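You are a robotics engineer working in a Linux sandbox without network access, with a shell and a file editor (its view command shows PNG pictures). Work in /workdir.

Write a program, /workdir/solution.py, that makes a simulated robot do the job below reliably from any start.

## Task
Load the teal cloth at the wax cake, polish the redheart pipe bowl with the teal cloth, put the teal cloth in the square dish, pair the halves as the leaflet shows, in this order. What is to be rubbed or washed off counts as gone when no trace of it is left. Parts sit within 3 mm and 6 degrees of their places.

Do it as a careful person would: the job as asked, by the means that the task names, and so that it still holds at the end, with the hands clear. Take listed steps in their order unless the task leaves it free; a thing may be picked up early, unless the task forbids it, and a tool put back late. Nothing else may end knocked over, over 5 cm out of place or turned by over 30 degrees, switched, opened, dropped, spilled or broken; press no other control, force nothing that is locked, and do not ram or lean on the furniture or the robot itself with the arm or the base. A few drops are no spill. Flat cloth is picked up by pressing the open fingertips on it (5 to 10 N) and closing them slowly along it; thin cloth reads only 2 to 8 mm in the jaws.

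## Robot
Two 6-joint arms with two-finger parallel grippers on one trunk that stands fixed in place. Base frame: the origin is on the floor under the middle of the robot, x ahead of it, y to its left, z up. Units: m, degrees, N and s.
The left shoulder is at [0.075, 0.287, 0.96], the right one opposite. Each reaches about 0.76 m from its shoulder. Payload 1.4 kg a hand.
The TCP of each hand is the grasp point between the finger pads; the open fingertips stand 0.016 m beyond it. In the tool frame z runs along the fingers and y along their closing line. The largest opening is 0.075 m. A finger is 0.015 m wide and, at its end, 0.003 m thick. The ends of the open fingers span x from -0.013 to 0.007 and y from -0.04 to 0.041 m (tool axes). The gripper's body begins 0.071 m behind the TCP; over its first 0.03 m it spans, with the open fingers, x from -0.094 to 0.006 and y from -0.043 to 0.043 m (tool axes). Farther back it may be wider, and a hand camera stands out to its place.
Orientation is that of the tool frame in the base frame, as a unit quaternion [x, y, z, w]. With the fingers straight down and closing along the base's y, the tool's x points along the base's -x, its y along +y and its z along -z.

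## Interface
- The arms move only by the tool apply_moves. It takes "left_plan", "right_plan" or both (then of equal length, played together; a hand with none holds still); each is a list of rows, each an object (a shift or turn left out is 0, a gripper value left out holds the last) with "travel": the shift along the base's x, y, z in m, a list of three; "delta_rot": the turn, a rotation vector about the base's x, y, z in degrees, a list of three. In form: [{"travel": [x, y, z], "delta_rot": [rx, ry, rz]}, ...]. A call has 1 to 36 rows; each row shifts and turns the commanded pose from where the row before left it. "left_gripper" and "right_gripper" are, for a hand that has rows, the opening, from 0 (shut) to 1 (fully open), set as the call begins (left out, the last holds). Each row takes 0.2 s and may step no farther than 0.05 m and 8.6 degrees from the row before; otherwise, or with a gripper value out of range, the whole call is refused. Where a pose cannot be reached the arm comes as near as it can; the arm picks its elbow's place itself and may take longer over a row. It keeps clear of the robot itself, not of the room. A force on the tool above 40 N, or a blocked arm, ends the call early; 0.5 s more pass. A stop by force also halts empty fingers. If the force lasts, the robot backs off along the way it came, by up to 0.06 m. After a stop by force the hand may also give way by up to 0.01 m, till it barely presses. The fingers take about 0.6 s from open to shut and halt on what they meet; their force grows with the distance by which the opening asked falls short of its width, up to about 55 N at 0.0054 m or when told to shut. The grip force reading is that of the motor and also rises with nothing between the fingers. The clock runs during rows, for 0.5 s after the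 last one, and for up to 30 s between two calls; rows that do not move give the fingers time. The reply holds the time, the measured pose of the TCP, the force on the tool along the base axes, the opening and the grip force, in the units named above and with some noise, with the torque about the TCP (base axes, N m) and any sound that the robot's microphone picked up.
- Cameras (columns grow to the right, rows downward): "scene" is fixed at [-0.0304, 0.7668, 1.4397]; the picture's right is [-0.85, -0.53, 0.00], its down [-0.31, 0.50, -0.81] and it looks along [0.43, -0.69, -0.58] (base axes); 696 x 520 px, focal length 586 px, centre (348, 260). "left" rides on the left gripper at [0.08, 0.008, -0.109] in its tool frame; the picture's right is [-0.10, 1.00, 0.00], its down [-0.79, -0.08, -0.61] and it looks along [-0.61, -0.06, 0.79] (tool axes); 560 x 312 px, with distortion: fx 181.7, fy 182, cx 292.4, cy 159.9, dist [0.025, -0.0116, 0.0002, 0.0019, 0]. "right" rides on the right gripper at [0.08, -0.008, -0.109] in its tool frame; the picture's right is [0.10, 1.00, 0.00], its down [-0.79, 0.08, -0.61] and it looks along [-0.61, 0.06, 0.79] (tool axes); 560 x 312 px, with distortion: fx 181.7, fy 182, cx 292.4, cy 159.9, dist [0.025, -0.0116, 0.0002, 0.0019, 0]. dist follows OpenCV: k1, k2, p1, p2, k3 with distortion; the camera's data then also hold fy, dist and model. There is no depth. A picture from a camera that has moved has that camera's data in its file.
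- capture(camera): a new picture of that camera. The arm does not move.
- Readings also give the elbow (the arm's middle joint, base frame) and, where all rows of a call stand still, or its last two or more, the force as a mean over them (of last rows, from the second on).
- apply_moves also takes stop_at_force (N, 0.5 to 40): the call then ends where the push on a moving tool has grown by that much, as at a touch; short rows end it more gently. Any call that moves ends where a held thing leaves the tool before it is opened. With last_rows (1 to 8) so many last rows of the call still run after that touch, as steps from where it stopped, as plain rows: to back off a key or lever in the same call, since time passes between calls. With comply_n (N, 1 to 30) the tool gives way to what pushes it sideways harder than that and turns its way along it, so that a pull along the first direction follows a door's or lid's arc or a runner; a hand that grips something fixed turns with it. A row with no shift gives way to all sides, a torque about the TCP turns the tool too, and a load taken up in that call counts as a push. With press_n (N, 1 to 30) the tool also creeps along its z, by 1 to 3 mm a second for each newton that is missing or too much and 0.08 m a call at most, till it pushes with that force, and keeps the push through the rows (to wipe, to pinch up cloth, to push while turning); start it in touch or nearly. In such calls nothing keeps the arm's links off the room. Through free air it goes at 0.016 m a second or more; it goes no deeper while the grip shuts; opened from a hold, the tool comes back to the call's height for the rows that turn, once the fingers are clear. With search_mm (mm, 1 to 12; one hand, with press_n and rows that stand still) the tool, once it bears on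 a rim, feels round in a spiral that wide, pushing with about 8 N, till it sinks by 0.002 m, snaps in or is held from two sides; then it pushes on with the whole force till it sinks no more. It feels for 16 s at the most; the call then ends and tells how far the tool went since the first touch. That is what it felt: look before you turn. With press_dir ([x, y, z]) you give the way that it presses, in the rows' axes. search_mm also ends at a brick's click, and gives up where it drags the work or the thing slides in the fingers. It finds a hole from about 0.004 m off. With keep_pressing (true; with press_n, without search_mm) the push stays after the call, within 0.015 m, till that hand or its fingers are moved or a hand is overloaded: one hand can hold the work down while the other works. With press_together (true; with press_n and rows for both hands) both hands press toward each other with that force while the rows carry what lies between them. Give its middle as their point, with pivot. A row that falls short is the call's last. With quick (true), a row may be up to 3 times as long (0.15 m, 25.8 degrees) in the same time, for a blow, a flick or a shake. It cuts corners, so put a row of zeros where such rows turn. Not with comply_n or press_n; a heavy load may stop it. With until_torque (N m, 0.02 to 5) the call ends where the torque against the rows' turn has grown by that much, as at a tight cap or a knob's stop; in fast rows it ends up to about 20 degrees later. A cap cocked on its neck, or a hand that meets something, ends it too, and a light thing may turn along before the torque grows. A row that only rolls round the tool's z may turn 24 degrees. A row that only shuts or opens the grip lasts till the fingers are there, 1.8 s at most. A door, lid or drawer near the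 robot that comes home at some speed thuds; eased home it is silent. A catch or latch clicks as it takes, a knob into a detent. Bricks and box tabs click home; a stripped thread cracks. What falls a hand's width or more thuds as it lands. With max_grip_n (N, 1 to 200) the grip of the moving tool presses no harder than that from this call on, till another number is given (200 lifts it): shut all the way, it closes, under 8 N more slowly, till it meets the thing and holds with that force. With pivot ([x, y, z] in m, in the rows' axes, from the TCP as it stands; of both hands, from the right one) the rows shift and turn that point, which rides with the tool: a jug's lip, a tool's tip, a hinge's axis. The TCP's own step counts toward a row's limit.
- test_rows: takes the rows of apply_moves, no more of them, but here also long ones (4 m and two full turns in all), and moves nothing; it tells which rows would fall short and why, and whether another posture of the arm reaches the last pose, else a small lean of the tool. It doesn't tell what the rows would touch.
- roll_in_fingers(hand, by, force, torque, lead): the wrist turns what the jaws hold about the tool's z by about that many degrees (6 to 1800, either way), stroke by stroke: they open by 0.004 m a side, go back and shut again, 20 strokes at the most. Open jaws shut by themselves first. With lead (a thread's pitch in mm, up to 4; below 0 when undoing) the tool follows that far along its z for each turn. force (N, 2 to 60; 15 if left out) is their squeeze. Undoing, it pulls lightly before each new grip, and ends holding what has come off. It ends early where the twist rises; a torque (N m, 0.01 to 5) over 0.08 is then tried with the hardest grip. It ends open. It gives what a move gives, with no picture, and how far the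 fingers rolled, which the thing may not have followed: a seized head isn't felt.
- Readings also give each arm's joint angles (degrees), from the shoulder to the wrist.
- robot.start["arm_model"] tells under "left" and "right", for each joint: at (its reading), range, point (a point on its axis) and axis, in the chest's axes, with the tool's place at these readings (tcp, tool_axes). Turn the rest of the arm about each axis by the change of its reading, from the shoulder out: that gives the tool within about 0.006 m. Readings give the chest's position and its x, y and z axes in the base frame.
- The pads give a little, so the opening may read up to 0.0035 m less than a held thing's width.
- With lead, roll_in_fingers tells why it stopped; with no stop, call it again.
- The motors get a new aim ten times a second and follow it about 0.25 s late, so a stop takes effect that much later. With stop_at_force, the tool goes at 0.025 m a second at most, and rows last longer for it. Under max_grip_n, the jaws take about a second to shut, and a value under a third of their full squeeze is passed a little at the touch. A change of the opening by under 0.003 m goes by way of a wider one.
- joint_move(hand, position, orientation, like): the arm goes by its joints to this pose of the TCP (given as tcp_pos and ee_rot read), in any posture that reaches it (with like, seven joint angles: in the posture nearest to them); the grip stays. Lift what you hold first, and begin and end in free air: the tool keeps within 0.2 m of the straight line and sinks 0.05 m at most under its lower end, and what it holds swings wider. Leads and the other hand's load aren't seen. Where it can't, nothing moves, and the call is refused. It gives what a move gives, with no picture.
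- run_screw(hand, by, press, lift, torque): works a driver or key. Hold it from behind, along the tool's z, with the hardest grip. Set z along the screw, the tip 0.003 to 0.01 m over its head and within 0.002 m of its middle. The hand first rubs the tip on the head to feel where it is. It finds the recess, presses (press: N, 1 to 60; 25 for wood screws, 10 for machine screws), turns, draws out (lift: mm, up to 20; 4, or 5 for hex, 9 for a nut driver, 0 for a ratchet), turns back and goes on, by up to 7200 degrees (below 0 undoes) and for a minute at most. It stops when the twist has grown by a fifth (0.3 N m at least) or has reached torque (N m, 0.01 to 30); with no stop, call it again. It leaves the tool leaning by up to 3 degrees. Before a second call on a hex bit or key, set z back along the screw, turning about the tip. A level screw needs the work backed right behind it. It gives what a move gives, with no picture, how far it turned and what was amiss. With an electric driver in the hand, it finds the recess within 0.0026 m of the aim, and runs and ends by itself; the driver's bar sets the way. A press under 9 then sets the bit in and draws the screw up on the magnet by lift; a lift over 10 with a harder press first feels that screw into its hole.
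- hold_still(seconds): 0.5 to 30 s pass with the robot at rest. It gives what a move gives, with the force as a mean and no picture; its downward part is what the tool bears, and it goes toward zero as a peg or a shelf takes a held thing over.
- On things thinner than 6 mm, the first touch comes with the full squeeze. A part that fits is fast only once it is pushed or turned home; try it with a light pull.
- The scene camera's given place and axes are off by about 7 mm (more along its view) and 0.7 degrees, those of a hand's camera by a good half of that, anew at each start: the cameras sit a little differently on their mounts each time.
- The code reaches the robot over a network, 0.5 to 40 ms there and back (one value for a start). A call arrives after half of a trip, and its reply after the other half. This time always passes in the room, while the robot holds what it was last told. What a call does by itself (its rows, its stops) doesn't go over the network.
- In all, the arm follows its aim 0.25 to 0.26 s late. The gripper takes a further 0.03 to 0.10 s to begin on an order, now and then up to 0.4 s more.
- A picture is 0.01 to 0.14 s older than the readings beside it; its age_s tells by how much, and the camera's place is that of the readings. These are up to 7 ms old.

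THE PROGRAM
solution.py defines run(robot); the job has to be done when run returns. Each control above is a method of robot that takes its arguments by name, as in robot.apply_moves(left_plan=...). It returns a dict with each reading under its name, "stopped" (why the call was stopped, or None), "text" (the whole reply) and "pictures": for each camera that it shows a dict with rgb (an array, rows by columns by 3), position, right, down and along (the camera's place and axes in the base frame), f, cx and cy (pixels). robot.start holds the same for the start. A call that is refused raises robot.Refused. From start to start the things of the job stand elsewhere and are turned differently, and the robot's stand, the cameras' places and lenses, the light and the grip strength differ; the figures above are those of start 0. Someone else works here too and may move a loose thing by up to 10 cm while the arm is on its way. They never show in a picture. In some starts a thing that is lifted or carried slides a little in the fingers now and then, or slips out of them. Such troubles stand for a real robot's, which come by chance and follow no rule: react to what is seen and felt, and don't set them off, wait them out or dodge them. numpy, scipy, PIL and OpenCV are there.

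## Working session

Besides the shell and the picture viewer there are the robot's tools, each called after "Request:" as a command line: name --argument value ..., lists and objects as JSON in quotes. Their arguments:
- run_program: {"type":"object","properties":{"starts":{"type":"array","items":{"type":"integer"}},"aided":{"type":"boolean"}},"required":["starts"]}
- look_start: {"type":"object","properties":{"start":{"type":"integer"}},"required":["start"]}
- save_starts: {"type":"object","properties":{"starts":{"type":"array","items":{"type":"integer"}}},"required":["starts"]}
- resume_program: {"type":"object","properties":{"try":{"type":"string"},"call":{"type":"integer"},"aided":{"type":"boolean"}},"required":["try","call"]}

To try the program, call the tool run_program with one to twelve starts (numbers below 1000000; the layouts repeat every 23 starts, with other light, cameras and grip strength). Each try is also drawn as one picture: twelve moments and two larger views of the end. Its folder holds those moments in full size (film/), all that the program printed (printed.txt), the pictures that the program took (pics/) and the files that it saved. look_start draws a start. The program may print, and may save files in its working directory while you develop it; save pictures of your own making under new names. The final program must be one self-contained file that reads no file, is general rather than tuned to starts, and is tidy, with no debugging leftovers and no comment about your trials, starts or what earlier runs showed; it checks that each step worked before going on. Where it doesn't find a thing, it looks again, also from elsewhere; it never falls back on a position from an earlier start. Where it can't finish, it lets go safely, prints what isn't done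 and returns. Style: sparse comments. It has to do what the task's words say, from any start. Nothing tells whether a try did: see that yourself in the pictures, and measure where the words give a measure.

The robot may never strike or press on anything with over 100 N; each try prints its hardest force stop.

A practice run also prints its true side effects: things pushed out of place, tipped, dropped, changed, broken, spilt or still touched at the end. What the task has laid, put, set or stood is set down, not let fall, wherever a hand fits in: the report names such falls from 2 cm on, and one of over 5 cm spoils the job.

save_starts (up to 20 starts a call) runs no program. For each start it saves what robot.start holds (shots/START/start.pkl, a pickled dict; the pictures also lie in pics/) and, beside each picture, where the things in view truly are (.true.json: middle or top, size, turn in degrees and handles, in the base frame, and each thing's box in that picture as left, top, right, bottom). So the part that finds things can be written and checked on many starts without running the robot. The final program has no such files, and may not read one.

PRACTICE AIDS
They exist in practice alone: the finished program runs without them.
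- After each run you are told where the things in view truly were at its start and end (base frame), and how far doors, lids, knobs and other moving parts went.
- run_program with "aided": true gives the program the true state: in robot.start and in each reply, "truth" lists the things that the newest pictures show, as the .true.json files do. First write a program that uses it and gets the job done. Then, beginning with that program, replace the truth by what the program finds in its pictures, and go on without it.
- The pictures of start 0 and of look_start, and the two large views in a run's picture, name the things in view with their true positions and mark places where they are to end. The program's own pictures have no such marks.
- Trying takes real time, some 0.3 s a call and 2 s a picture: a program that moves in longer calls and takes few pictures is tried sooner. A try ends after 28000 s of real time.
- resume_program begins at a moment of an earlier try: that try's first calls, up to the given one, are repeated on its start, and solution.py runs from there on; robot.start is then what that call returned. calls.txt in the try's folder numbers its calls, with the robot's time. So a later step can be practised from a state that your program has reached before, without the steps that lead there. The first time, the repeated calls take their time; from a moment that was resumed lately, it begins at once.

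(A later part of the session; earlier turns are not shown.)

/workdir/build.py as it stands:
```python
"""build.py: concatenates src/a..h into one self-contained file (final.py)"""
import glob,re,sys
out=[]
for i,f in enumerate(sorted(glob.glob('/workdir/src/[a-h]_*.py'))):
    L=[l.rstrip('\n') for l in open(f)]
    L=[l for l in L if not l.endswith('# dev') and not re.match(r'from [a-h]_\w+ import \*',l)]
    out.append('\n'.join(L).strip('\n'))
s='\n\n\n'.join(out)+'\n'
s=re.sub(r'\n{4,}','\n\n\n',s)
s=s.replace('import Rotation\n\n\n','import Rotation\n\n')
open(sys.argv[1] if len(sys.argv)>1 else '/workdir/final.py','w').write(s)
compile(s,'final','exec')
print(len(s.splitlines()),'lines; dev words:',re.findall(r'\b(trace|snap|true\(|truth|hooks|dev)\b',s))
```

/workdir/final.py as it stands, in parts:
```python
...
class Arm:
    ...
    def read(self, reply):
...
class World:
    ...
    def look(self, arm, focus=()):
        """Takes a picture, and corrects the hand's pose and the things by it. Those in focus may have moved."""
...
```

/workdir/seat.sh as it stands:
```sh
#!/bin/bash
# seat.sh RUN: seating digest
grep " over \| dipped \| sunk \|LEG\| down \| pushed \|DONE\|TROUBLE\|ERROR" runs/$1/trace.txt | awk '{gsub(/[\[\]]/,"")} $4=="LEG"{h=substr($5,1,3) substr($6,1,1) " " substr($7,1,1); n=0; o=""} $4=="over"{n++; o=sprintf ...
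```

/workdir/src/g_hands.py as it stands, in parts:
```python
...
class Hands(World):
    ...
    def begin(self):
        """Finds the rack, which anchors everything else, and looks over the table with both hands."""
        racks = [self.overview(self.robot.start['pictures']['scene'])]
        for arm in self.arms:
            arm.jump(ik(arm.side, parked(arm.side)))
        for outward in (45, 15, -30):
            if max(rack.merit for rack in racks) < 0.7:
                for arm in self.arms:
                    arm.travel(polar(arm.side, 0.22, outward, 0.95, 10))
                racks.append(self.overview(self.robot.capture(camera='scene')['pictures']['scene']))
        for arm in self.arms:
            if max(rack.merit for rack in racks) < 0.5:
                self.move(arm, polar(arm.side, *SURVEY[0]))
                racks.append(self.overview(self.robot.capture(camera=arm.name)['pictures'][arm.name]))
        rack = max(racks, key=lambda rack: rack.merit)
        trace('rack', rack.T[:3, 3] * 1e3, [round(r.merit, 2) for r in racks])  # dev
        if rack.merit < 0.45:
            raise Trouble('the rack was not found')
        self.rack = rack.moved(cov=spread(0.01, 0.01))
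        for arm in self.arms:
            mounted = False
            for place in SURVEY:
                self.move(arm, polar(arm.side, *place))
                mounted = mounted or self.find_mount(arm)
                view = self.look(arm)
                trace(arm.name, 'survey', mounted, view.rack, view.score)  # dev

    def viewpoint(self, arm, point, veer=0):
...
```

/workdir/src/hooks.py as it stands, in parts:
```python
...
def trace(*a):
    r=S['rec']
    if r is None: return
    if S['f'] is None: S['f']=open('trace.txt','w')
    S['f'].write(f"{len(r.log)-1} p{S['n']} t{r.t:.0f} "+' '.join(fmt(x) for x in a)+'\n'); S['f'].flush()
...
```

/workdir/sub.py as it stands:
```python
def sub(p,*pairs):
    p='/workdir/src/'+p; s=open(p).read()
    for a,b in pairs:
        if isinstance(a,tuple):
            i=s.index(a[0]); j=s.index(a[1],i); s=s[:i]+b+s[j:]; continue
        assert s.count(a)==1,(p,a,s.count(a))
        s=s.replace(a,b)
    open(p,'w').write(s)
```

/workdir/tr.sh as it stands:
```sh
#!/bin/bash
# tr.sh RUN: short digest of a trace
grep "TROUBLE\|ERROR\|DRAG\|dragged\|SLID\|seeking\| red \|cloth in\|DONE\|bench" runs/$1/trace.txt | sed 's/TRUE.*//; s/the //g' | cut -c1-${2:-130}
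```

Request:
run_program --starts '[62,65,30,61,81,68]'

```text
start 62: the program ran to its end; ended at 877 s after 518 calls; force stops 0; side effects: none; picture: runs/034_start62/film.png
truly, at the start (base frame, m): teal cloth middle [0.455, -0.098, 0.742], its own corners [[0.408, -0.051, 0.742], [0.417, -0.15, 0.742], [0.501, -0.144, 0.742], [0.492, -0.045, 0.742]], 100% lying open; wax cake middle [0.349, -0.078, 0.755], turned 91.0 degrees; redheart pipe bowl middle [0.414, -0.429, 0.757], turned 177.0 degrees; square dish top [0.253, -0.329, 0.744], turned -114.0 degrees; boxwood pipe bowl middle [0.502, 0.207, 0.757], turned 117.0 degrees; boxwood pipe stem middle [0.41, -0.223, 0.745], turned 30.0 degrees; purpleheart pipe bowl middle [0.375, 0.329, 0.757], turned 142.0 degrees; purpleheart pipe stem middle [0.586, -0.255, 0.745], turned -1.0 degrees; holly pipe bowl middle [0.527, 0.312, 0.757], turned 44.0 degrees; holly pipe stem middle [0.513, -0.219, 0.745], turned 9.0 degrees; ebony pipe bowl middle [0.337, 0.049, 0.757], turned 41.0 degrees; ebony pipe stem middle [0.701, -0.279, 0.745], turned -24.0 degrees; redheart pipe stem middle [0.611, -0.319, 0.745], turned 9.0 degrees; square dish middle [0.253, -0.329, 0.748], turned -114.0 degrees; small drill bush middle [0.425, 0.389, 0.758], turned -90.0 degrees; small drill bush middle [0.425, 0.431, 0.758], turned -90.0 degrees
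truly, at the end (base frame, m): teal cloth middle [0.25, -0.325, 0.757], its own corners [[0.235, -0.369, 0.746], [0.282, -0.357, 0.746], [0.254, -0.278, 0.749], [0.255, -0.288, 0.745]], 43% lying open; wax cake middle [0.349, -0.078, 0.755], turned 91.0 degrees; redheart pipe bowl middle [0.585, -0.114, 0.767], turned 0.0 degrees; square dish top [0.253, -0.329, 0.744], turned -114.0 degrees; boxwood pipe bowl middle [0.585, 0.133, 0.767], turned 0.0 degrees; boxwood pipe stem middle [0.586, 0.134, 0.783], turned 0.0 degrees; purpleheart pipe bowl middle [0.585, 0.072, 0.767], turned -1.0 degrees; purpleheart pipe stem middle [0.584, 0.073, 0.784], turned 0.0 degrees; holly pipe bowl middle [0.585, 0.009, 0.767], turned 0.0 degrees; holly pipe stem middle [0.585, 0.01, 0.784], turned 1.0 degrees; ebony pipe bowl middle [0.585, -0.052, 0.767], turned 1.0 degrees; ebony pipe stem middle [0.585, -0.053, 0.783], turned 0.0 degrees; redheart pipe stem middle [0.585, -0.114, 0.783], turned 0.0 degrees; square dish middle [0.253, -0.329, 0.748], turned -114.0 degrees; small drill bush middle [0.425, 0.389, 0.758], turned -90.0 degrees; small drill bush middle [0.425, 0.431, 0.758], turned -90.0 degrees
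Done.

start 65: the program ran to its end; ended at 889 s after 559 calls; force stops 0; side effects: none; picture: runs/034_start65/film.png
truly, at the start (base frame, m): teal cloth middle [0.455, 0.002, 0.742], its own corners [[0.408, 0.049, 0.742], [0.417, -0.05, 0.742], [0.501, -0.044, 0.742], [0.492, 0.055, 0.742]], 100% lying open; wax cake middle [0.359, -0.013, 0.755], turned 35.0 degrees; redheart pipe bowl middle [0.558, -0.264, 0.757], turned 169.0 degrees; square dish top [0.236, -0.232, 0.744], turned -99.0 degrees; boxwood pipe bowl middle [0.544, 0.305, 0.757], turned -72.0 degrees; boxwood pipe stem middle [0.408, -0.131, 0.745], turned -6.0 degrees; purpleheart pipe bowl middle [0.433, 0.326, 0.757], turned 163.0 degrees; purpleheart pipe stem middle [0.604, -0.076, 0.745], turned -5.0 degrees; holly pipe bowl middle [0.77, 0.352, 0.757], turned 179.0 degrees; holly pipe stem middle [0.527, -0.075, 0.745], turned -7.0 degrees; ebony pipe bowl middle [0.437, 0.228, 0.757], turned 164.0 degrees; ebony pipe stem middle [0.598, -0.186, 0.745], turned 10.0 degrees; redheart pipe stem middle [0.512, -0.135, 0.745], turned -10.0 degrees; small drill bush middle [0.425, 0.489, 0.758], turned -90.0 degrees; small drill bush middle [0.425, 0.531, 0.758], turned -90.0 degrees; square dish middle [0.236, -0.232, 0.748], turned -99.0 degrees
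truly, at the end (base frame, m): teal cloth middle [0.239, -0.214, 0.758], its own corners [[0.194, -0.223, 0.747], [0.214, -0.258, 0.746], [0.285, -0.214, 0.752], [0.273, -0.194, 0.746]], 50% lying open; wax cake middle [0.359, -0.013, 0.755], turned 35.0 degrees; redheart pipe bowl middle [0.585, -0.015, 0.767], turned 0.0 degrees; square dish top [0.236, -0.232, 0.744], turned -99.0 degrees; boxwood pipe bowl middle [0.585, 0.234, 0.767], turned 0.0 degrees; boxwood pipe stem middle [0.585, 0.233, 0.783], turned -1.0 degrees; purpleheart pipe bowl middle [0.585, 0.172, 0.767], turned 0.0 degrees; purpleheart pipe stem middle [0.586, 0.171, 0.783], turned 0.0 degrees; holly pipe bowl middle [0.585, 0.11, 0.767], turned 0.0 degrees; holly pipe stem middle [0.586, 0.11, 0.783], turned 0.0 degrees; ebony pipe bowl middle [0.585, 0.048, 0.767], turned 0.0 degrees; ebony pipe stem middle [0.585, 0.047, 0.783], turned 0.0 degrees; redheart pipe stem middle [0.585, -0.013, 0.783], turned 1.0 degrees; square dish middle [0.236, -0.232, 0.748], turned -99.0 degrees; small drill bush middle [0.425, 0.489, 0.758], turned -90.0 degrees; small drill bush middle [0.425, 0.531, 0.758], turned -90.0 degrees
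Done.

start 30: the program ran to its end; ended at 846 s after 517 calls; force stops 0; side effects: none; picture: runs/034_start30/film.png
truly, at the start (base frame, m): teal cloth middle [0.455, 0.002, 0.742], its own corners [[0.408, 0.049, 0.742], [0.417, -0.05, 0.742], [0.501, -0.044, 0.742], [0.492, 0.055, 0.742]], 100% lying open; wax cake middle [0.392, -0.11, 0.755], turned 136.0 degrees; redheart pipe bowl middle [0.619, -0.311, 0.757], turned -37.0 degrees; square dish top [0.234, -0.27, 0.744], turned 100.0 degrees; boxwood pipe bowl middle [0.481, 0.249, 0.757], turned 122.0 degrees; boxwood pipe stem middle [0.493, -0.262, 0.745], turned -15.0 degrees; purpleheart pipe bowl middle [0.307, 0.356, 0.757], turned 49.0 degrees; purpleheart pipe stem middle [0.592, -0.138, 0.745], turned 1.0 degrees; holly pipe bowl middle [0.4, 0.366, 0.757], turned -34.0 degrees; holly pipe stem middle [0.514, -0.074, 0.745], turned -6.0 degrees; ebony pipe bowl middle [0.368, 0.255, 0.757], turned 74.0 degrees; ebony pipe stem middle [0.629, -0.219, 0.745], turned 11.0 degrees; redheart pipe stem middle [0.506, -0.167, 0.745], turned -39.0 degrees; square dish middle [0.234, -0.27, 0.748], turned 100.0 degrees
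truly, at the end (base frame, m): teal cloth middle [0.234, -0.277, 0.754], its own corners [[0.19, -0.292, 0.756], [0.2, -0.311, 0.746], [0.283, -0.298, 0.749], [0.269, -0.288, 0.746]], 55% lying open; wax cake middle [0.392, -0.11, 0.755], turned 136.0 degrees; redheart pipe bowl middle [0.585, -0.015, 0.767], turned 0.0 degrees; square dish top [0.234, -0.27, 0.744], turned 100.0 degrees; boxwood pipe bowl middle [0.585, 0.234, 0.767], turned 0.0 degrees; boxwood pipe stem middle [0.586, 0.234, 0.784], turned 0.0 degrees; purpleheart pipe bowl middle [0.585, 0.171, 0.767], turned 0.0 degrees; purpleheart pipe stem middle [0.586, 0.171, 0.783], turned 0.0 degrees; holly pipe bowl middle [0.585, 0.11, 0.767], turned 0.0 degrees; holly pipe stem middle [0.585, 0.109, 0.783], turned 0.0 degrees; ebony pipe bowl middle [0.585, 0.048, 0.767], turned 0.0 degrees; ebony pipe stem middle [0.585, 0.048, 0.784], turned 0.0 degrees; redheart pipe stem middle [0.584, -0.013, 0.784], turned 0.0 degrees; square dish middle [0.234, -0.27, 0.748], turned 100.0 degrees; small drill bush middle [0.425, 0.489, 0.758], turned -90.0 degrees; small drill bush middle [0.465, 0.489, 0.758], turned -90.0 degrees
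Setback: the left arm was stopped: stopped in row 8 (left hand): the held thing left the tool; the commanded pose is now the measured one.
Done.

start 61: the program ran to its end; ended at 862 s after 537 calls; force stops 0; side effects: none; picture: runs/034_start61/film.png
truly, at the start (base frame, m): teal cloth middle [0.455, -0.098, 0.742], its own corners [[0.408, -0.051, 0.742], [0.417, -0.15, 0.742], [0.501, -0.144, 0.742], [0.492, -0.045, 0.742]], 100% lying open; wax cake middle [0.34, -0.095, 0.755], turned -39.0 degrees; redheart pipe bowl middle [0.459, -0.408, 0.757], turned 53.0 degrees; square dish top [0.309, -0.258, 0.744], turned -108.0 degrees; boxwood pipe bowl middle [0.582, 0.274, 0.757], turned -161.0 degrees; boxwood pipe stem middle [0.433, -0.229, 0.745], turned 21.0 degrees; purpleheart pipe bowl middle [0.462, 0.227, 0.757], turned -124.0 degrees; purpleheart pipe stem middle [0.602, -0.236, 0.745], turned -19.0 degrees; holly pipe bowl middle [0.367, 0.276, 0.757], turned -80.0 degrees; holly pipe stem middle [0.529, -0.214, 0.745], turned 17.0 degrees; ebony pipe bowl middle [0.382, 0.005, 0.757], turned 85.0 degrees; ebony pipe stem middle [0.691, -0.239, 0.745], turned -38.0 degrees; redheart pipe stem middle [0.558, -0.318, 0.745], turned -1.0 degrees; square dish middle [0.309, -0.258, 0.748], turned -108.0 degrees; small drill bush middle [0.425, 0.389, 0.758], turned -90.0 degrees; small drill bush middle [0.465, 0.389, 0.758], turned -90.0 degrees
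truly, at the end (base frame, m): teal cloth middle [0.309, -0.259, 0.749], its own corners [[0.285, -0.199, 0.748], [0.257, -0.293, 0.746], [0.337, -0.315, 0.75], [0.361, -0.229, 0.747]], 95% lying open; wax cake middle [0.34, -0.095, 0.755], turned -39.0 degrees; redheart pipe bowl middle [0.585, -0.114, 0.767], turned 0.0 degrees; square dish top [0.309, -0.258, 0.744], turned -108.0 degrees; boxwood pipe bowl middle [0.585, 0.133, 0.767], turned 0.0 degrees; boxwood pipe stem middle [0.586, 0.134, 0.783], turned 0.0 degrees; purpleheart pipe bowl middle [0.585, 0.072, 0.767], turned -1.0 degrees; purpleheart pipe stem middle [0.584, 0.071, 0.784], turned 0.0 degrees; holly pipe bowl middle [0.585, 0.01, 0.767], turned 0.0 degrees; holly pipe stem middle [0.585, 0.011, 0.783], turned 0.0 degrees; ebony pipe bowl middle [0.585, -0.052, 0.767], turned 0.0 degrees; ebony pipe stem middle [0.585, -0.054, 0.783], turned 0.0 degrees; redheart pipe stem middle [0.585, -0.115, 0.783], turned 0.0 degrees; square dish middle [0.309, -0.258, 0.748], turned -108.0 degrees; small drill bush middle [0.425, 0.389, 0.758], turned -90.0 degrees; small drill bush middle [0.425, 0.431, 0.758], turned -90.0 degrees
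Done.

start 81: the program ran to its end; ended at 1373 s after 790 calls; force stops 0; side effects: none; picture: runs/034_start81/film.png
truly, at the start (base frame, m): teal cloth middle [0.505, 0.052, 0.742], its own corners [[0.458, 0.099, 0.742], [0.467, 0.0, 0.742], [0.551, 0.005, 0.742], [0.542, 0.105, 0.742]], 100% lying open; wax cake middle [0.42, -0.044, 0.755], turned 75.0 degrees; redheart pipe bowl middle [0.464, -0.251, 0.757], turned 37.0 degrees; square dish top [0.3, -0.188, 0.744], turned 104.0 degrees; boxwood pipe bowl middle [0.421, 0.173, 0.757], turned 136.0 degrees; boxwood pipe stem middle [0.427, -0.163, 0.745], turned 19.0 degrees; purpleheart pipe bowl middle [0.412, 0.502, 0.757], turned -149.0 degrees; purpleheart pipe stem middle [0.737, 0.016, 0.745], turned -2.0 degrees; holly pipe bowl middle [0.496, 0.341, 0.757], turned 173.0 degrees; holly pipe stem middle [0.559, -0.05, 0.745], turned 11.0 degrees; ebony pipe bowl middle [0.426, 0.316, 0.757], turned -175.0 degrees; ebony pipe stem middle [0.651, -0.163, 0.745], turned 3.0 degrees; redheart pipe stem middle [0.689, -0.088, 0.745], turned 1.0 degrees; square dish middle [0.3, -0.188, 0.748], turned 104.0 degrees
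truly, at the end (base frame, m): teal cloth middle [0.295, -0.19, 0.751], its own corners [[0.237, -0.162, 0.76], [0.273, -0.244, 0.747], [0.353, -0.215, 0.749], [0.301, -0.187, 0.748]], 82% lying open; wax cake middle [0.42, -0.044, 0.755], turned 75.0 degrees; redheart pipe bowl middle [0.635, 0.035, 0.767], turned 0.0 degrees; square dish top [0.3, -0.188, 0.744], turned 104.0 degrees; boxwood pipe bowl middle [0.635, 0.284, 0.767], turned 0.0 degrees; boxwood pipe stem middle [0.636, 0.284, 0.783], turned 0.0 degrees; purpleheart pipe bowl middle [0.635, 0.221, 0.767], turned 0.0 degrees; purpleheart pipe stem middle [0.636, 0.221, 0.783], turned 0.0 degrees; holly pipe bowl middle [0.635, 0.16, 0.767], turned 0.0 degrees; holly pipe stem middle [0.636, 0.16, 0.783], turned 0.0 degrees; ebony pipe bowl middle [0.635, 0.097, 0.767], turned 0.0 degrees; ebony pipe stem middle [0.635, 0.097, 0.784], turned 0.0 degrees; redheart pipe stem middle [0.635, 0.035, 0.784], turned 0.0 degrees; square dish middle [0.3, -0.188, 0.748], turned 104.0 degrees; small drill bush middle [0.475, 0.539, 0.758], turned -90.0 degrees; small drill bush middle [0.475, 0.581, 0.758], turned -90.0 degrees
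Setback: the dish has moved.
Setback: the purpleheart stem was not found.
Done.

start 68: the program ran to its end; ended at 922 s after 572 calls; force stops 0; side effects: none; picture: runs/034_start68/film.png
truly, at the start (base frame, m): teal cloth middle [0.455, -0.048, 0.742], its own corners [[0.408, -0.001, 0.742], [0.417, -0.1, 0.742], [0.501, -0.094, 0.742], [0.492, 0.005, 0.742]], 100% lying open; wax cake middle [0.352, -0.163, 0.755], turned -123.0 degrees; redheart pipe bowl middle [0.43, -0.351, 0.757], turned -71.0 degrees; square dish top [0.316, -0.332, 0.744], turned -83.0 degrees; boxwood pipe bowl middle [0.724, 0.236, 0.757], turned -174.0 degrees; boxwood pipe stem middle [0.424, -0.257, 0.745], turned -7.0 degrees; purpleheart pipe bowl middle [0.321, 0.364, 0.757], turned 48.0 degrees; purpleheart pipe stem middle [0.607, -0.143, 0.745], turned -2.0 degrees; holly pipe bowl middle [0.644, 0.25, 0.757], turned -31.0 degrees; holly pipe stem middle [0.49, -0.143, 0.745], turned 16.0 degrees; ebony pipe bowl middle [0.505, 0.149, 0.757], turned -117.0 degrees; ebony pipe stem middle [0.586, -0.256, 0.745], turned 8.0 degrees; redheart pipe stem middle [0.515, -0.21, 0.745], turned -16.0 degrees; small drill bush middle [0.425, 0.439, 0.758], turned -90.0 degrees; small drill bush middle [0.425, 0.481, 0.758], turned -90.0 degrees; small drill bush middle [0.465, 0.439, 0.758], turned -90.0 degrees
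truly, at the end (base frame, m): teal cloth middle [0.315, -0.328, 0.758], its own corners [[0.273, -0.33, 0.746], [0.273, -0.337, 0.746], [0.352, -0.311, 0.747], [0.347, -0.292, 0.746]], 43% lying open; wax cake middle [0.352, -0.163, 0.755], turned -123.0 degrees; redheart pipe bowl middle [0.585, -0.064, 0.767], turned 0.0 degrees; square dish top [0.316, -0.332, 0.744], turned -83.0 degrees; boxwood pipe bowl middle [0.585, 0.184, 0.767], turned 0.0 degrees; boxwood pipe stem middle [0.585, 0.185, 0.783], turned 0.0 degrees; purpleheart pipe bowl middle [0.585, 0.122, 0.767], turned 0.0 degrees; purpleheart pipe stem middle [0.586, 0.121, 0.783], turned 0.0 degrees; holly pipe bowl middle [0.585, 0.059, 0.767], turned 0.0 degrees; holly pipe stem middle [0.585, 0.06, 0.784], turned 0.0 degrees; ebony pipe bowl middle [0.585, -0.003, 0.767], turned 0.0 degrees; ebony pipe stem middle [0.585, -0.003, 0.784], turned 1.0 degrees; redheart pipe stem middle [0.585, -0.064, 0.783], turned 0.0 degrees; square dish middle [0.316, -0.332, 0.748], turned -83.0 degrees; small drill bush middle [0.425, 0.439, 0.758], turned -90.0 degrees; small drill bush middle [0.425, 0.481, 0.758], turned -90.0 degrees
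Done.
```

```bash
cd /workdir; cp -r src old/src034; for s in 62 65 30 61 81 68; do echo == $s; grep -E "TROUBLE|SLID|RESYNC|DRAG|recognise|seeking|cloth in dish| red " runs/034_start$s/trace.txt | cut -c1-170; done
```

```text
== 62
91 p33 t172 red [43.2 47.1 50.4 53.7 58.2]
104 p35 t206 red [50.7 55.0 59.0 63.4 67.5]
115 p37 t232 red [56.0 60.5 64.9 68.5 73.3]
126 p39 t258 red [84.1 94.9 99.5 103.7 108.9]
137 p41 t284 red [82.1 93.9 99.5 103.4 108.4]
152 p45 t317 cloth in dish [7.1 5.9 3.0] 1.00 
== 65
91 p33 t161 red [45.0 49.2 53.3 57.1 61.8]
104 p35 t192 red [52.3 56.9 60.4 64.5 70.6]
115 p37 t216 red [88.4 96.5 101.3 105.8 112.6]
131 p40 t249 red [86.3 96.1 102.3 107.5 114.4]
148 p44 t282 cloth in dish [16.9 0.3 3.0] 1.00 
== 30
95 p34 t160 red [44.8 49.6 53.8 58.3 63.8]
108 p36 t191 red [51.4 57.5 61.8 67.5 73.2]
119 p38 t215 red [54.7 86.5 95.4 101.1 108.7]
130 p40 t239 red [63.7 85.2 96.4 104.1 112.9]
146 p44 t271 cloth in dish [-10.6 -0.8 2.9] 1.00 
281 p99 t485 TROUBLE the left arm was stopped: stopped in row 8 (left hand): the held thing left the tool; the commanded pose is now the measured one
281 p99 t485 seeking boxwood bowl [354.8 64.1 841.2]
281 p99 t485 RESYNC left
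293 p103 t506 recognise boxwood bowl 0.75 [340.7 49.8 758.0] [-0.0 0.0 1.0] 61.06 
321 p113 t556 RESYNC right
== 61
96 p34 t165 red [43.6 47.6 50.7 54.8 58.8]
109 p36 t196 red [50.9 56.4 60.5 64.2 69.2]
121 p38 t220 red [83.4 92.3 98.4 102.4 106.4]
132 p40 t244 red [80.0 90.4 96.3 101.3 106.5]
146 p44 t271 cloth in dish [1.3 -3.7 3.0] 1.00 
== 81
115 p42 t190 red [43.5 48.1 51.3 55.8 61.0]
128 p44 t222 red [49.6 54.3 58.1 61.9 66.8]
139 p46 t246 red [86.1 95.5 100.6 105.0 110.8]
150 p48 t271 red [84.0 95.0 100.9 106.9 114.9]
159 p51 t291 TROUBLE the dish has moved
167 p53 t304 cloth in dish [2.2 2.3 2.8] 1.00 
543 p204 t896 DRAG purpleheart stem False right [-30.6 -73.9 0.0] [-17.5 -0.0 13.6] [24, 87, 33, 3, -5, -92] 
555 p208 t925 DRAG purpleheart stem False right [-30.6 -73.9 0.0] [-17.5 0.0 13.6] [22, 85, 39, 0, 1, -87] 
566 p212 t946 DRAG purpleheart stem False right [-56.6 -56.6 0.0] [-14.0 -0.0 14.5] [23, 82, 45, -4, -5, -91] 
578 p216 t968 DRAG purpleheart stem False right [-30.6 -73.9 0.0] [-14.0 -0.0 14.5] [23, 80, 49, -6, -4, -91] 
589 p220 t990 seeking purpleheart stem [706.1 -64.6 747.1]
592 p221 t996 seeking purpleheart stem [706.1 -64.6 747.1]
594 p222 t1000 seeking purpleheart stem [796.1 -64.6 747.1]
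596 p223 t1004 seeking purpleheart stem [706.1 25.4 747.1]
599 p224 t1014 seeking purpleheart stem [616.1 -64.6 747.1]
602 p225 t1022 seeking purpleheart stem [706.1 -154.6 747.1]
604 p226 t1026 seeking purpleheart stem [250.0 -200.0 740.0]
606 p227 t1031 seeking purpleheart stem [360.0 -200.0 740.0]
609 p228 t1035 seeking purpleheart stem [520.0 -200.0 740.0]
612 p229 t1040 seeking purpleheart stem [700.0 -200.0 740.0]
615 p230 t1044 seeking purpleheart stem [250.0 -400.0 740.0]
617 p231 t1050 seeking purpleheart stem [360.0 -400.0 740.0]
620 p232 t1054 seeking purpleheart stem [520.0 -400.0 740.0]
623 p233 t1059 seeking purpleheart stem [700.0 -400.0 740.0]
626 p234 t1063 seeking purpleheart stem [250.0 0.0 740.0]
626 p234 t1063 seeking purpleheart stem [360.0 0.0 740.0]
626 p234 t1063 RESYNC right
630 p235 t1072 seeking purpleheart stem [520.0 0.0 740.0]
633 p236 t1076 seeking purpleheart stem [700.0 0.0 740.0]
635 p237 t1078 seeking purpleheart stem [250.0 200.0 740.0]
637 p238 t1083 seeking purpleheart stem [360.0 200.0 740.0]
640 p239 t1087 seeking purpleheart stem [520.0 200.0 740.0]
643 p240 t1092 seeking purpleheart stem [700.0 200.0 740.0]
646 p241 t1096 seeking purpleheart stem [250.0 400.0 740.0]
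648 p242 t1101 seeking purpleheart stem [360.0 400.0 740.0]
651 p243 t1106 seeking purpleheart stem [520.0 400.0 740.0]
654 p244 t1112 seeking purpleheart stem [700.0 400.0 740.0]
657 p245 t1116 TROUBLE the purpleheart stem was not found
657 p245 t1116 seeking purpleheart stem [706.1 -64.6 747.1]
666 p249 t1136 recognise purpleheart stem 0.70 [699.6 -19.1 753.6] [0.2 0.4 -0.9] -143.30 
666 p249 t1136 DRAG purpleheart stem False right [-56.6 -56.6 0.0] [2.7 4.6 -2.6] [25, 71, 57, -4, -2, 0] 
680 p253 t1168 seeking purpleheart stem [644.7 -78.4 753.1]
689 p257 t1185 recognise purpleheart stem 0.72 [676.7 -34.9 763.1] [-1.0 0.0 -0.3] -136.31 
710 p265 t1228 seeking purpleheart stem [340.5 32.6 762.4]
723 p269 t1254 recognise purpleheart stem 0.63 [341.0 30.4 763.2] [-1.0 0.0 -0.3] -108.91 
748 p277 t1301 seeking purpleheart stem [289.0 1.3 747.2]
759 p281 t1322 recognise purpleheart stem 0.76 [290.8 1.1 749.5] [0.0 0.0 1.0] -121.23 
== 68
92 p33 t162 red [43.2 48.8 53.8 59.2 67.4]
105 p35 t193 red [47.8 57.0 62.6 67.9 76.6]
116 p37 t218 red [56.3 82.4 95.5 105.6 120.6]
127 p39 t241 red [68.1 86.6 96.6 105.3 119.7]
142 p43 t268 cloth in dish [9.5 -9.0 2.9] 0.99 
292 p102 t496 DRAG boxwood bowl True left [-73.9 30.6 0.0] [3.2 7.0 19.5] [-5, 69, 59, 1, -7, -8] 
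```

View /workdir/runs/034_start65/film.png

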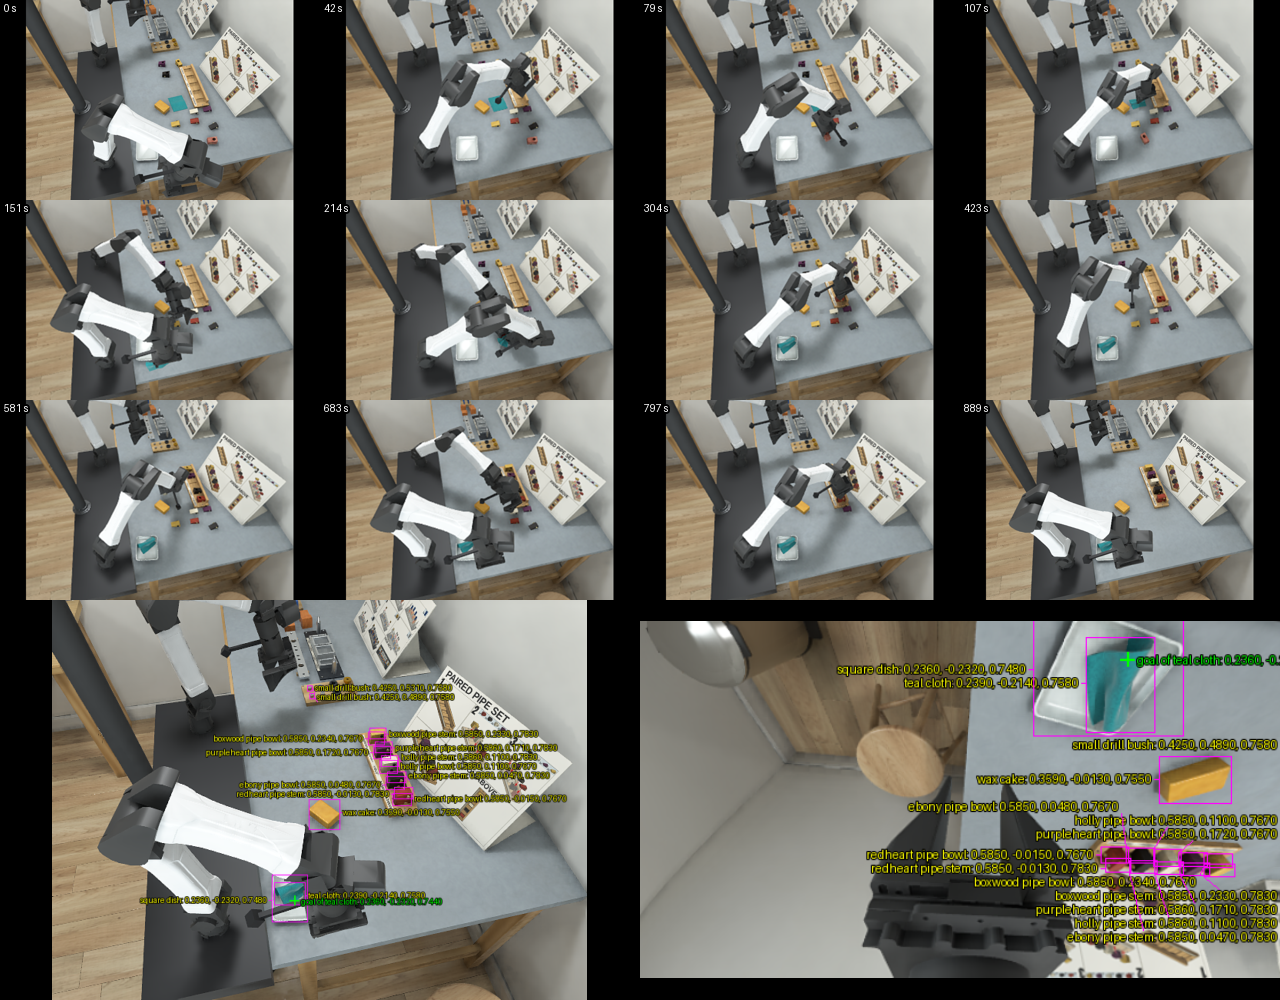

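```bash
cd /workdir; cat sn.py; ls runs/034_start30/pics | sed -n 60,90p
```

```text
"""sn.py RUN picture-numbers [cols scale crop]: overlays of the program's own fits"""
from vis import *
import gzip,pickle
def snaps(run):
    d=sorted(glob.glob(f'/workdir/runs/{run}') or glob.glob(f'/workdir/runs/{run}*'))[0]
    return dev.load(run),pickle.load(gzip.open(d+'/snaps.pkl.gz'))
def view_of(log,s):
    v=View(dev.pic(log[s['call']][2]['pictures'][s['arm']])); v.T=s['T']; v.hidden=np.unpackbits(s['hidden']).reshape(v.hidden.shape)>0; return v
def overlay(log,s,k,scale=1,crop=None,marks=True):
    v=view_of(log,s); B=[Body(SHAPES['rack'],s['rack'])]; B[0].support=1
    for n,(T,su,m,t) in s['things'].items():
        b=Body(SHAPES[n.split()[-1]],T); b.support=float(n in s['fresh']); B.append(b)
    if s['held']:
        b=Body(SHAPES[s['held'][0].split()[-1]],s['held'][1]); b.support=s['held'][2]; B.append(b); v.hidden[:]=False
    im=draw(v,B if marks else [],scale,crop,B,mask=False); cv2.putText(im,f"p{k} {s['arm'][0]} {s['score']:.2f}",(4,18),0,.6,(0,0,255),2); return im
if __name__=='__main__':
    a=sys.argv; log,S=snaps(a[1]); crop=eval(a[5]) if len(a)>5 else None
    save([overlay(log,S[abs(k)-1],abs(k),float(a[4]) if len(a)>4 else 1,crop,k>0) for k in eval(a[2])],int(a[3]) if len(a)>3 else 3)
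070_right.png
074_right.json
074_right.png
077_right.json
077_right.png
084_right.json
084_right.png
088_right.json
088_right.png
101_right.json
101_right.png
107_left.json
107_left.png
109_left.json
109_left.png
111_left.json
111_left.png
118_left.json
118_left.png
122_right.json
122_right.png
134_left.json
134_left.png
135_right.json
135_right.png
147_left.json
147_left.png
148_right.json
148_right.png
160_left.json
160_left.png
```

```bash
cd /workdir; python sn.py 034_start30 "[-34,-36,-38,-40]" 4 3 "(230,100,360,230)" && cp v/a.jpg v/b.jpg; python sn.py 034_start68 "[-33,-35,-37,-39]" 4 3 "(230,100,360,230)"; python - <<'EOF'
import cv2,numpy as np
cv2.imwrite('/workdir/v/a.jpg',np.vstack([cv2.imread('/workdir/v/b.jpg'),cv2.imread('/workdir/v/a.jpg')]))
EOF
```

```text
(no output)
```

View /workdir/v/a.jpg

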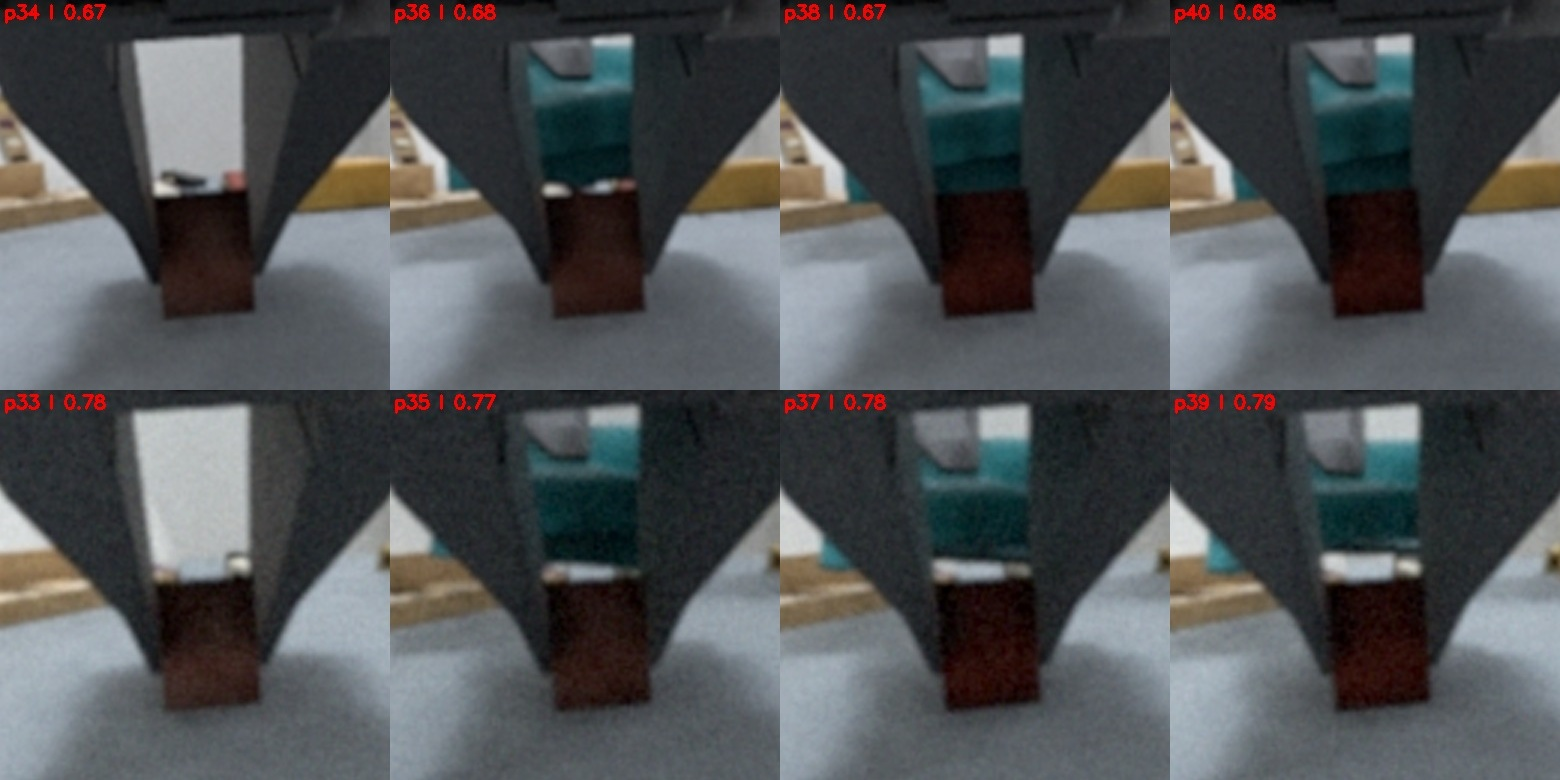

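```bash
cd /workdir; python build.py; cat > unused.py <<'EOF'
import ast,collections,re
src=open('final.py').read(); t=ast.parse(src)
loads=collections.Counter()
for n in ast.walk(t):
    if isinstance(n,ast.Name) and isinstance(n.ctx,ast.Load): loads[n.id]+=1
    if isinstance(n,ast.Attribute) and isinstance(n.ctx,ast.Load): loads[n.attr]+=1
for n in ast.walk(t):
    if isinstance(n,(ast.FunctionDef,ast.ClassDef)) and not loads[n.name] and not n.name.startswith('__'): print('unused def',n.name)
    if isinstance(n,ast.Attribute) and isinstance(n.ctx,ast.Store) and not loads[n.attr]: print('unused attr',n.attr,n.lineno)
    if isinstance(n,(ast.Import,ast.ImportFrom)):
        for a in n.names:
            if not loads[(a.asname or a.name)]: print('unused import',a.name)
for n in t.body:
    if isinstance(n,ast.Assign):
        for m in ast.walk(n):
            if isinstance(m,ast.Name) and isinstance(m.ctx,ast.Store) and not loads[m.id]: print('unused const',m.id)
import builtins
top={m.id for n in t.body if isinstance(n,ast.Assign) for m in ast.walk(n) if isinstance(m,ast.Name)}|{n.name for n in t.body if isinstance(n,(ast.FunctionDef,ast.ClassDef))}|{a.asname or a.name for n in t.body if isinstance(n,(ast.Import,ast.ImportFrom)) for a in n.names}|set(dir(builtins))
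fs=[n for n in t.body if isinstance(n,ast.FunctionDef)]+[m for n in t.body if isinstance(n,ast.ClassDef) for m in n.body if isinstance(m,ast.FunctionDef)]
for f in fs:
    st={m.id for m in ast.walk(f) if isinstance(m,ast.Name) and isinstance(m.ctx,ast.Store)}|{m.arg for m in ast.walk(f) if isinstance(m,ast.arg)}|{m.name for m in ast.walk(f) if isinstance(m,(ast.FunctionDef,ast.ExceptHandler)) and m is not f}
    ld={m.id for m in ast.walk(f) if isinstance(m,ast.Name) and isinstance(m.ctx,ast.Load)}
    if st-ld-{'_','self',None}: print(f.name,'unused local',st-ld-{'_','self',None})
    if ld-st-top: print(f.name,'UNDEFINED',ld-st-top)
print('longest',sorted(map(len,src.splitlines()))[-8:])
EOF
python unused.py; sed -n 1,25p final.py; grep -n "#" final.py; sed -n 80,176p src/b_shapes.py
```

```text
2259 lines; dev words: ['trace', 'trace']
unused def run
begin unused local {'view'}
longest [143, 145, 145, 147, 147, 152, 152, 155]
from collections import namedtuple
from itertools import product

import numpy as np
import cv2
from scipy import ndimage
from scipy.linalg import block_diag
from scipy.spatial import ConvexHull, cKDTree
from scipy.spatial.transform import Rotation

TABLE = 0.74
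SIDE = {'left': 1, 'right': -1}
FLIP = np.diag([-1., 1., -1.])
UPPER, FORE, FORE_BEND = 0.264, np.hypot(0.245, 0.06), np.degrees(np.arctan2(0.06, 0.245))
WRIST_LINK, WRIST_TO_TCP = 0.074, np.array([0.044, 0., 0.1663])
# Joints: azimuth, shoulder, elbow, wrist pitch, wrist yaw, roll; signed alike for both arms.
Q_LOW = np.array([-140., -80., 24., -84., -80., -113.])
Q_HIGH = np.array([140., 112., 168., 84., 80., 113.])


def axis_turn(k, deg):
    a = np.radians(np.asarray(deg, float))
    i, j = (k + 1) % 3, (k + 2) % 3
    R = np.zeros(a.shape + (3, 3))
    R[..., k, k] = 1
16:# Joints: azimuth, shoulder, elbow, wrist pitch, wrist yaw, roll; signed alike for both arms.
559:# Degrees by which a joint's command leads its link on the way down and up, and half the play between motor and link.
564:# With the elbow straighter than this, the arm steers badly and its force reading soars.
649:        # The pose is read more finely than the joints are.
1558:        # Leaning far over, the fingers touch with their smooth backs instead of their pads.
1850:                # The rail and the bowl tell better than the camera how deep the stem lies in the fingers.
1855:        # It rides on top of the rail, so it reaches farther ahead than it seemed to.
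        return Shape([Solid(apply(inv(SEAT), corners))], (), studs)
    hole = apply(SEAT, ring(0.0077, 12) * (1.037, 1, 1) + (-0.0078, 0, 0))
    return Shape([Solid(corners)], outline(hole, SEAT[:3, 2]), studs)


RACK_TOP, POCKET_DEPTH = 0.015, 0.005
LABEL = rectangle((-0.0437, -0.03), (-0.1553, 0.1553), RACK_TOP)
WOODS = {'boxwood': 'yellow', 'purpleheart': 'purple', 'holly': 'pale', 'ebony': 'dark', 'redheart': 'red'}
POCKETS = {wood: shift(0, (2 - k) * 0.0619, RACK_TOP - POCKET_DEPTH) for k, wood in enumerate(WOODS)}


def rack_shape():
    marks = outline(LABEL, UP)
    for T in POCKETS.values():
        rim = outline(apply(T, rectangle((-0.0235, 0.0235), (-0.0141, 0.0141), POCKET_DEPTH)), UP)
        marks += [rim[0], rim[2], rim[3]]
    shape = Shape([box((-0.0477, 0.0364), (-0.1649, 0.1649), (0, RACK_TOP)),
                   box((0.0239, 0.0365), (-0.1495, 0.1495), (RACK_TOP, 0.0397))], marks)
    along = np.linspace(-1, 1, 21)
    shape.probes = np.array([(x, y * 0.147, z) for y in along for x, z in
                             ((-0.0477, 0.005), (-0.022, 0.015), (0., 0.015), (0.024, 0.022), (0.024, 0.036))])
    shape.around = np.array([(x, y * 0.15, z) for y in along for x, z in ((-0.057, 0), (-0.037, 0.015), (0.036, 0.048))]
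                            + [(x, y, 0.005) for x in np.linspace(-0.045, 0.02, 6) for y in (-0.19, -0.176, 0.176, 0.19)])
    return shape


def dish_shape():
    x, y, c = 0.0625, 0.0525, 0.014
    rim = [[np.array(a) * (s, s, 1), np.array(b) * (s, s, 1), UP, UP] for s in (1, -1)
           for a, b in (((c - x, y, 0.016), (x - c, y, 0.016)), ((x, c - y, 0.016), (x, y - c, 0.016)))]
    return Shape([], rim, [box((-x, x), (-y, y), (0, 0.016))])


SHAPES = {'bowl': half_block('bowl'), 'stem': half_block('stem'), 'rack': rack_shape(), 'dish': dish_shape(),
          'wax': Shape([box((-0.0245, 0.0245), (-0.037, 0.037), (0, 0.0295))]),
          'cloth': Shape([], outline(rectangle((-0.0425, 0.0425), (-0.05, 0.05), 0.003), UP), [box((-0.0425, 0.0425), (-0.05, 0.05), (0, 0.005))])}


def lying(shape, down):
    """The pose in which a part lies still on the side that faces this way, with its middle over the origin."""
    planes = Solid(shape.corners).planes
    depth = -planes @ np.r_[shape.middle, 1]
    k = np.where(planes[:, :3] @ down > 0.9, depth, 1).argmin()
    R = Rotation.align_vectors([-UP, (0.6, 0.8, 0)], [planes[k, :3], (0.6, 0.8, 0)], [1, 1e-6])[0].as_matrix()
    return pose(R, depth[k] * UP - R @ shape.middle)


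def rest_of(kind, T):
    return max(RESTS[kind], key=lambda rest: rest[2, :3] @ T[2, :3])


def settled(kind, T):
    """Where a part that is let go at the table comes to rest."""
    rest = rest_of(kind, T)
    return on_table(*apply(T, SHAPES[kind].middle)[:2], yaw_of(T @ inv(rest))) @ rest


def upright(T):
    return T[2, 2] > 0.9


FACING = np.array([(0, 0, -1), (0, 0, 1), (0, 1, 0), (0, -1, 0), (1, 0, 0), (-1, 0, 0)])
RESTS = {'bowl': [lying(SHAPES['bowl'], down) for down in FACING], 'stem': [lying(SHAPES['stem'], down) for down in FACING[:5]]}
FINGER_NEAR = np.array([(0.006, 0.00265, 0.0147), (0.006, 0.0049, 0.), (0.006, 0.0084, -0.015), (0.006, 0.0218, -0.046)])
FINGER_FAR = np.array([(-0.003, 0, 0.016), (-0.0155, 0, 0.005), (-0.0298, 0.0008, -0.012), (-0.046, 0.002, -0.03)])
TIP = np.array([0.0015, 0., 0.016])


def hand_outline(gap, side):
    """The open gripper's outline in its own camera: the ends of each edge and the way out of it."""
    ahead = (0.6, 0, 0.8)
    edges = [(a, b, (0, 1, 0)) for a, b in zip(FINGER_NEAR, FINGER_NEAR[1:])]
    edges += [(a, b, (0, -1, 0)) for a, b in zip(FINGER_FAR, FINGER_FAR[1:])]
    edges += [((0.006, 0, 0.0147), (0.006, 0.0018, 0.0147), ahead)]
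    edges = np.array(edges) + np.array([1, 1, 0])[:, None] * (0, gap / 2, 0)
    across = [((0.006, gap / 2 - 0.019, -0.0632), (0.006, gap / 2 - 0.033, -0.0632), ahead),
              ((0.006, -0.002, -0.0734), (0.006, -0.012, -0.0734), ahead)]
    return np.concatenate([edges, edges * (1, -1, 1), np.array(across) * (1, side, 1)])


def hand_pieces(gap):
    """Corners of convex pieces that together cover the gripper."""
    root = [(x, y, z) for x, z in ((0.007, -0.056), (0.007, -0.076), (-0.09, -0.076)) for y in (0.002, 0.0265)]
    pad = FINGER_NEAR * (1, 0, 1)
    finger = [np.vstack([FINGER_NEAR[:3], pad[:3], FINGER_FAR[:3]]), np.vstack([FINGER_NEAR[2:], pad[2:], FINGER_FAR[2:], root])]
    pieces = [(piece + (0, gap / 2, 0)) * (1, s, 1) for piece in finger for s in (1, -1)]
    return pieces + [np.array([(x, y, z) for x in (-0.094, 0.007) for y in (-0.056, 0.056) for z in (-0.0625, -0.1, -0.14)])]


def hand_balls(gap, side):
    """Balls (x, y, z, radius) that stand for the hand in clearance checks; the camera comes last."""
    finger = np.array([(5, 14, 1.5), (-4, 14, 1.5), (4, 4, 2.3), (-12, 4, 2.3), (2, -12, 4), (-12, -12, 4), (-25, -12, 4),
                       (-2, -32, 8), (-21, -32, 8), (-40, -32, 8), (-6, -55, 13), (-30, -55, 13), (-55, -55, 13), (-80, -62, 13)]) / 1000
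    balls = [(x, s * (gap / 2 + r), z, r) for x, z, r in finger for s in (1, -1)]
    balls += [(x, y, -0.092, 0.025) for x in (-0.018, -0.07) for y in (-0.028, 0.028)]
    balls += [(-0.044, 0, -0.14, 0.04), (0.015, 0, -0.125, 0.012), (0.048, 0, -0.117, 0.012), (0.08, side * 0.008, -0.109, 0.017)]
    return np.array(balls)
```

```bash
cd /workdir; ./tr.sh 034_start81 170 | sed -n '/DRAG/,$p' | grep -v seeking | head -60; grep -n "dish" runs/034_start81/trace.txt
```

```text
543 p204 t896 DRAG purpleheart stem False right [-30.6 -73.9 0.0] [-17.5 -0.0 13.6] [24, 87, 33, 3, -5, -92] 
552 p207 t920 dragged [6.6 0.1 9.9 0.9 -1.5 -0.6] [10.9 5.6 -4.3]
555 p208 t925 DRAG purpleheart stem False right [-30.6 -73.9 0.0] [-17.5 0.0 13.6] [22, 85, 39, 0, 1, -87] 
563 p211 t941 dragged [5.9 0.5 9.1 0.8 -1.3 -0.4] [11.0 5.2 -4.9]
566 p212 t946 DRAG purpleheart stem False right [-56.6 -56.6 0.0] [-14.0 -0.0 14.5] [23, 82, 45, -4, -5, -91] 
575 p215 t964 dragged [6.7 2.0 10.7 1.2 -1.8 -0.5] [9.2 6.4 -4.2]
578 p216 t968 DRAG purpleheart stem False right [-30.6 -73.9 0.0] [-14.0 -0.0 14.5] [23, 80, 49, -6, -4, -91] 
586 p219 t986 dragged [6.8 0.6 10.0 1.0 -1.7 -0.8] [10.6 6.3 -4.4]
657 p245 t1116 TROUBLE purpleheart stem was not found
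666 p249 t1136 DRAG purpleheart stem False right [-56.6 -56.6 0.0] [2.7 4.6 -2.6] [25, 71, 57, -4, -2, 0] 
677 p252 t1164 dragged [11.5 3.5 17.6 1.5 -3.1 -0.0] [9.3 6.2 -3.9]
785 p292 t1364 DONE purpleheart stem 
72:159 p51 t291 TROUBLE the dish has moved
73:167 p53 t304 cloth in dish [2.2 2.3 2.8] 1.00 
```

```bash
cd /workdir; ls runs/034_start81; sed -n 1,6p runs/034_start81/calls.txt | cut -c1-260; python - <<'EOF'
from sub import sub
sub('g_hands.py',("""                view = self.look(arm)
                trace(arm.name, 'survey', mounted, view.rack, view.score)  # dev
""","""                self.look(arm)
"""))
EOF
grep -n "view.rack\b" src/*.py | cut -c1-120; for s in 62 65 30 61 81 68; do grep -E "pushed|examine" runs/034_start$s/trace.txt | grep -c pushed; done; ./seat.sh 034_start61 | cut -c1-150 | tail -32
```

```text
calls.txt
film
film.png
log.pkl
pics
printed.txt
snaps.pkl.gz
solution.py
trace.txt
1 1.8 s joint_move
2 3.1 s joint_move
3 6.4 s apply_moves
4 6.4 s capture
5 6.5 s capture
6 9.9 s apply_moves
src/e_world.py:214:        view.rack = fits.pop('rack', None) is not None
src/e_world.py:215:        view.sure = doubt < 14 or view.rack
6
6
8
6
5
6

holb l p51 n1 x-0.7 y0.6 s0.00 | x-12.0 y0.6 z4.0 | x0.3 y-0.5 z-0.6 T   
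ebob r p60 n1 x-2.8 y-0.2 s0.00 | x-13.9 y0.1 z4.3 | x0.6 y0.6 z-0.6 T   
redb r p77 n1 x-2.4 y-0.0 s0.00 | x-13.3 y-0.2 z4.2 | x0.7 y0.1 z-0.6 T   
boxb l p94 n1 x-0.1 y0.2 s0.00 | x-12.1 y0.3 z4.9 | x-0.4 y0.1 z0.6 T   
purb l p113 n4 x1.4 y0.0 s0.00 | x-10.7 y0.4 z3.8 | x1.7 y-0.1 z-0.8 T   
boxs l p132 n3 x-0.1 y0.3 s-0.32 | x-6.3 y2.6 z2.2 | x1.3 y0.3 z0.1 T   
purs r p145 n4 x0.6 y3.5 s0.88 | x-5.0 y-6.3 z1.7 | x0.4 y-1.3 z2.5 T   
hols r p156 n3 x-1.3 y-1.1 s0.70 | x-7.0 y-6.3 z0.3 | x-2.0 y-2.7 z0.4
hols r p161 n2 x-1.7 y-0.5 s0.71 | x-7.7 y-4.5 z2.8 | x-0.1 y0.2 z0.4 T   
reds r p173 n3 x-1.4 y-1.2 s0.40 | x-7.5 y-3.9 z0.1 | x2.0 y-0.4 z0.1 T   
ebos r p192 n4 x-0.9 y-1.6 s0.54 | x-6.8 y-5.3 z0.1 | x2.0 y-0.7 z0.1 T   
```

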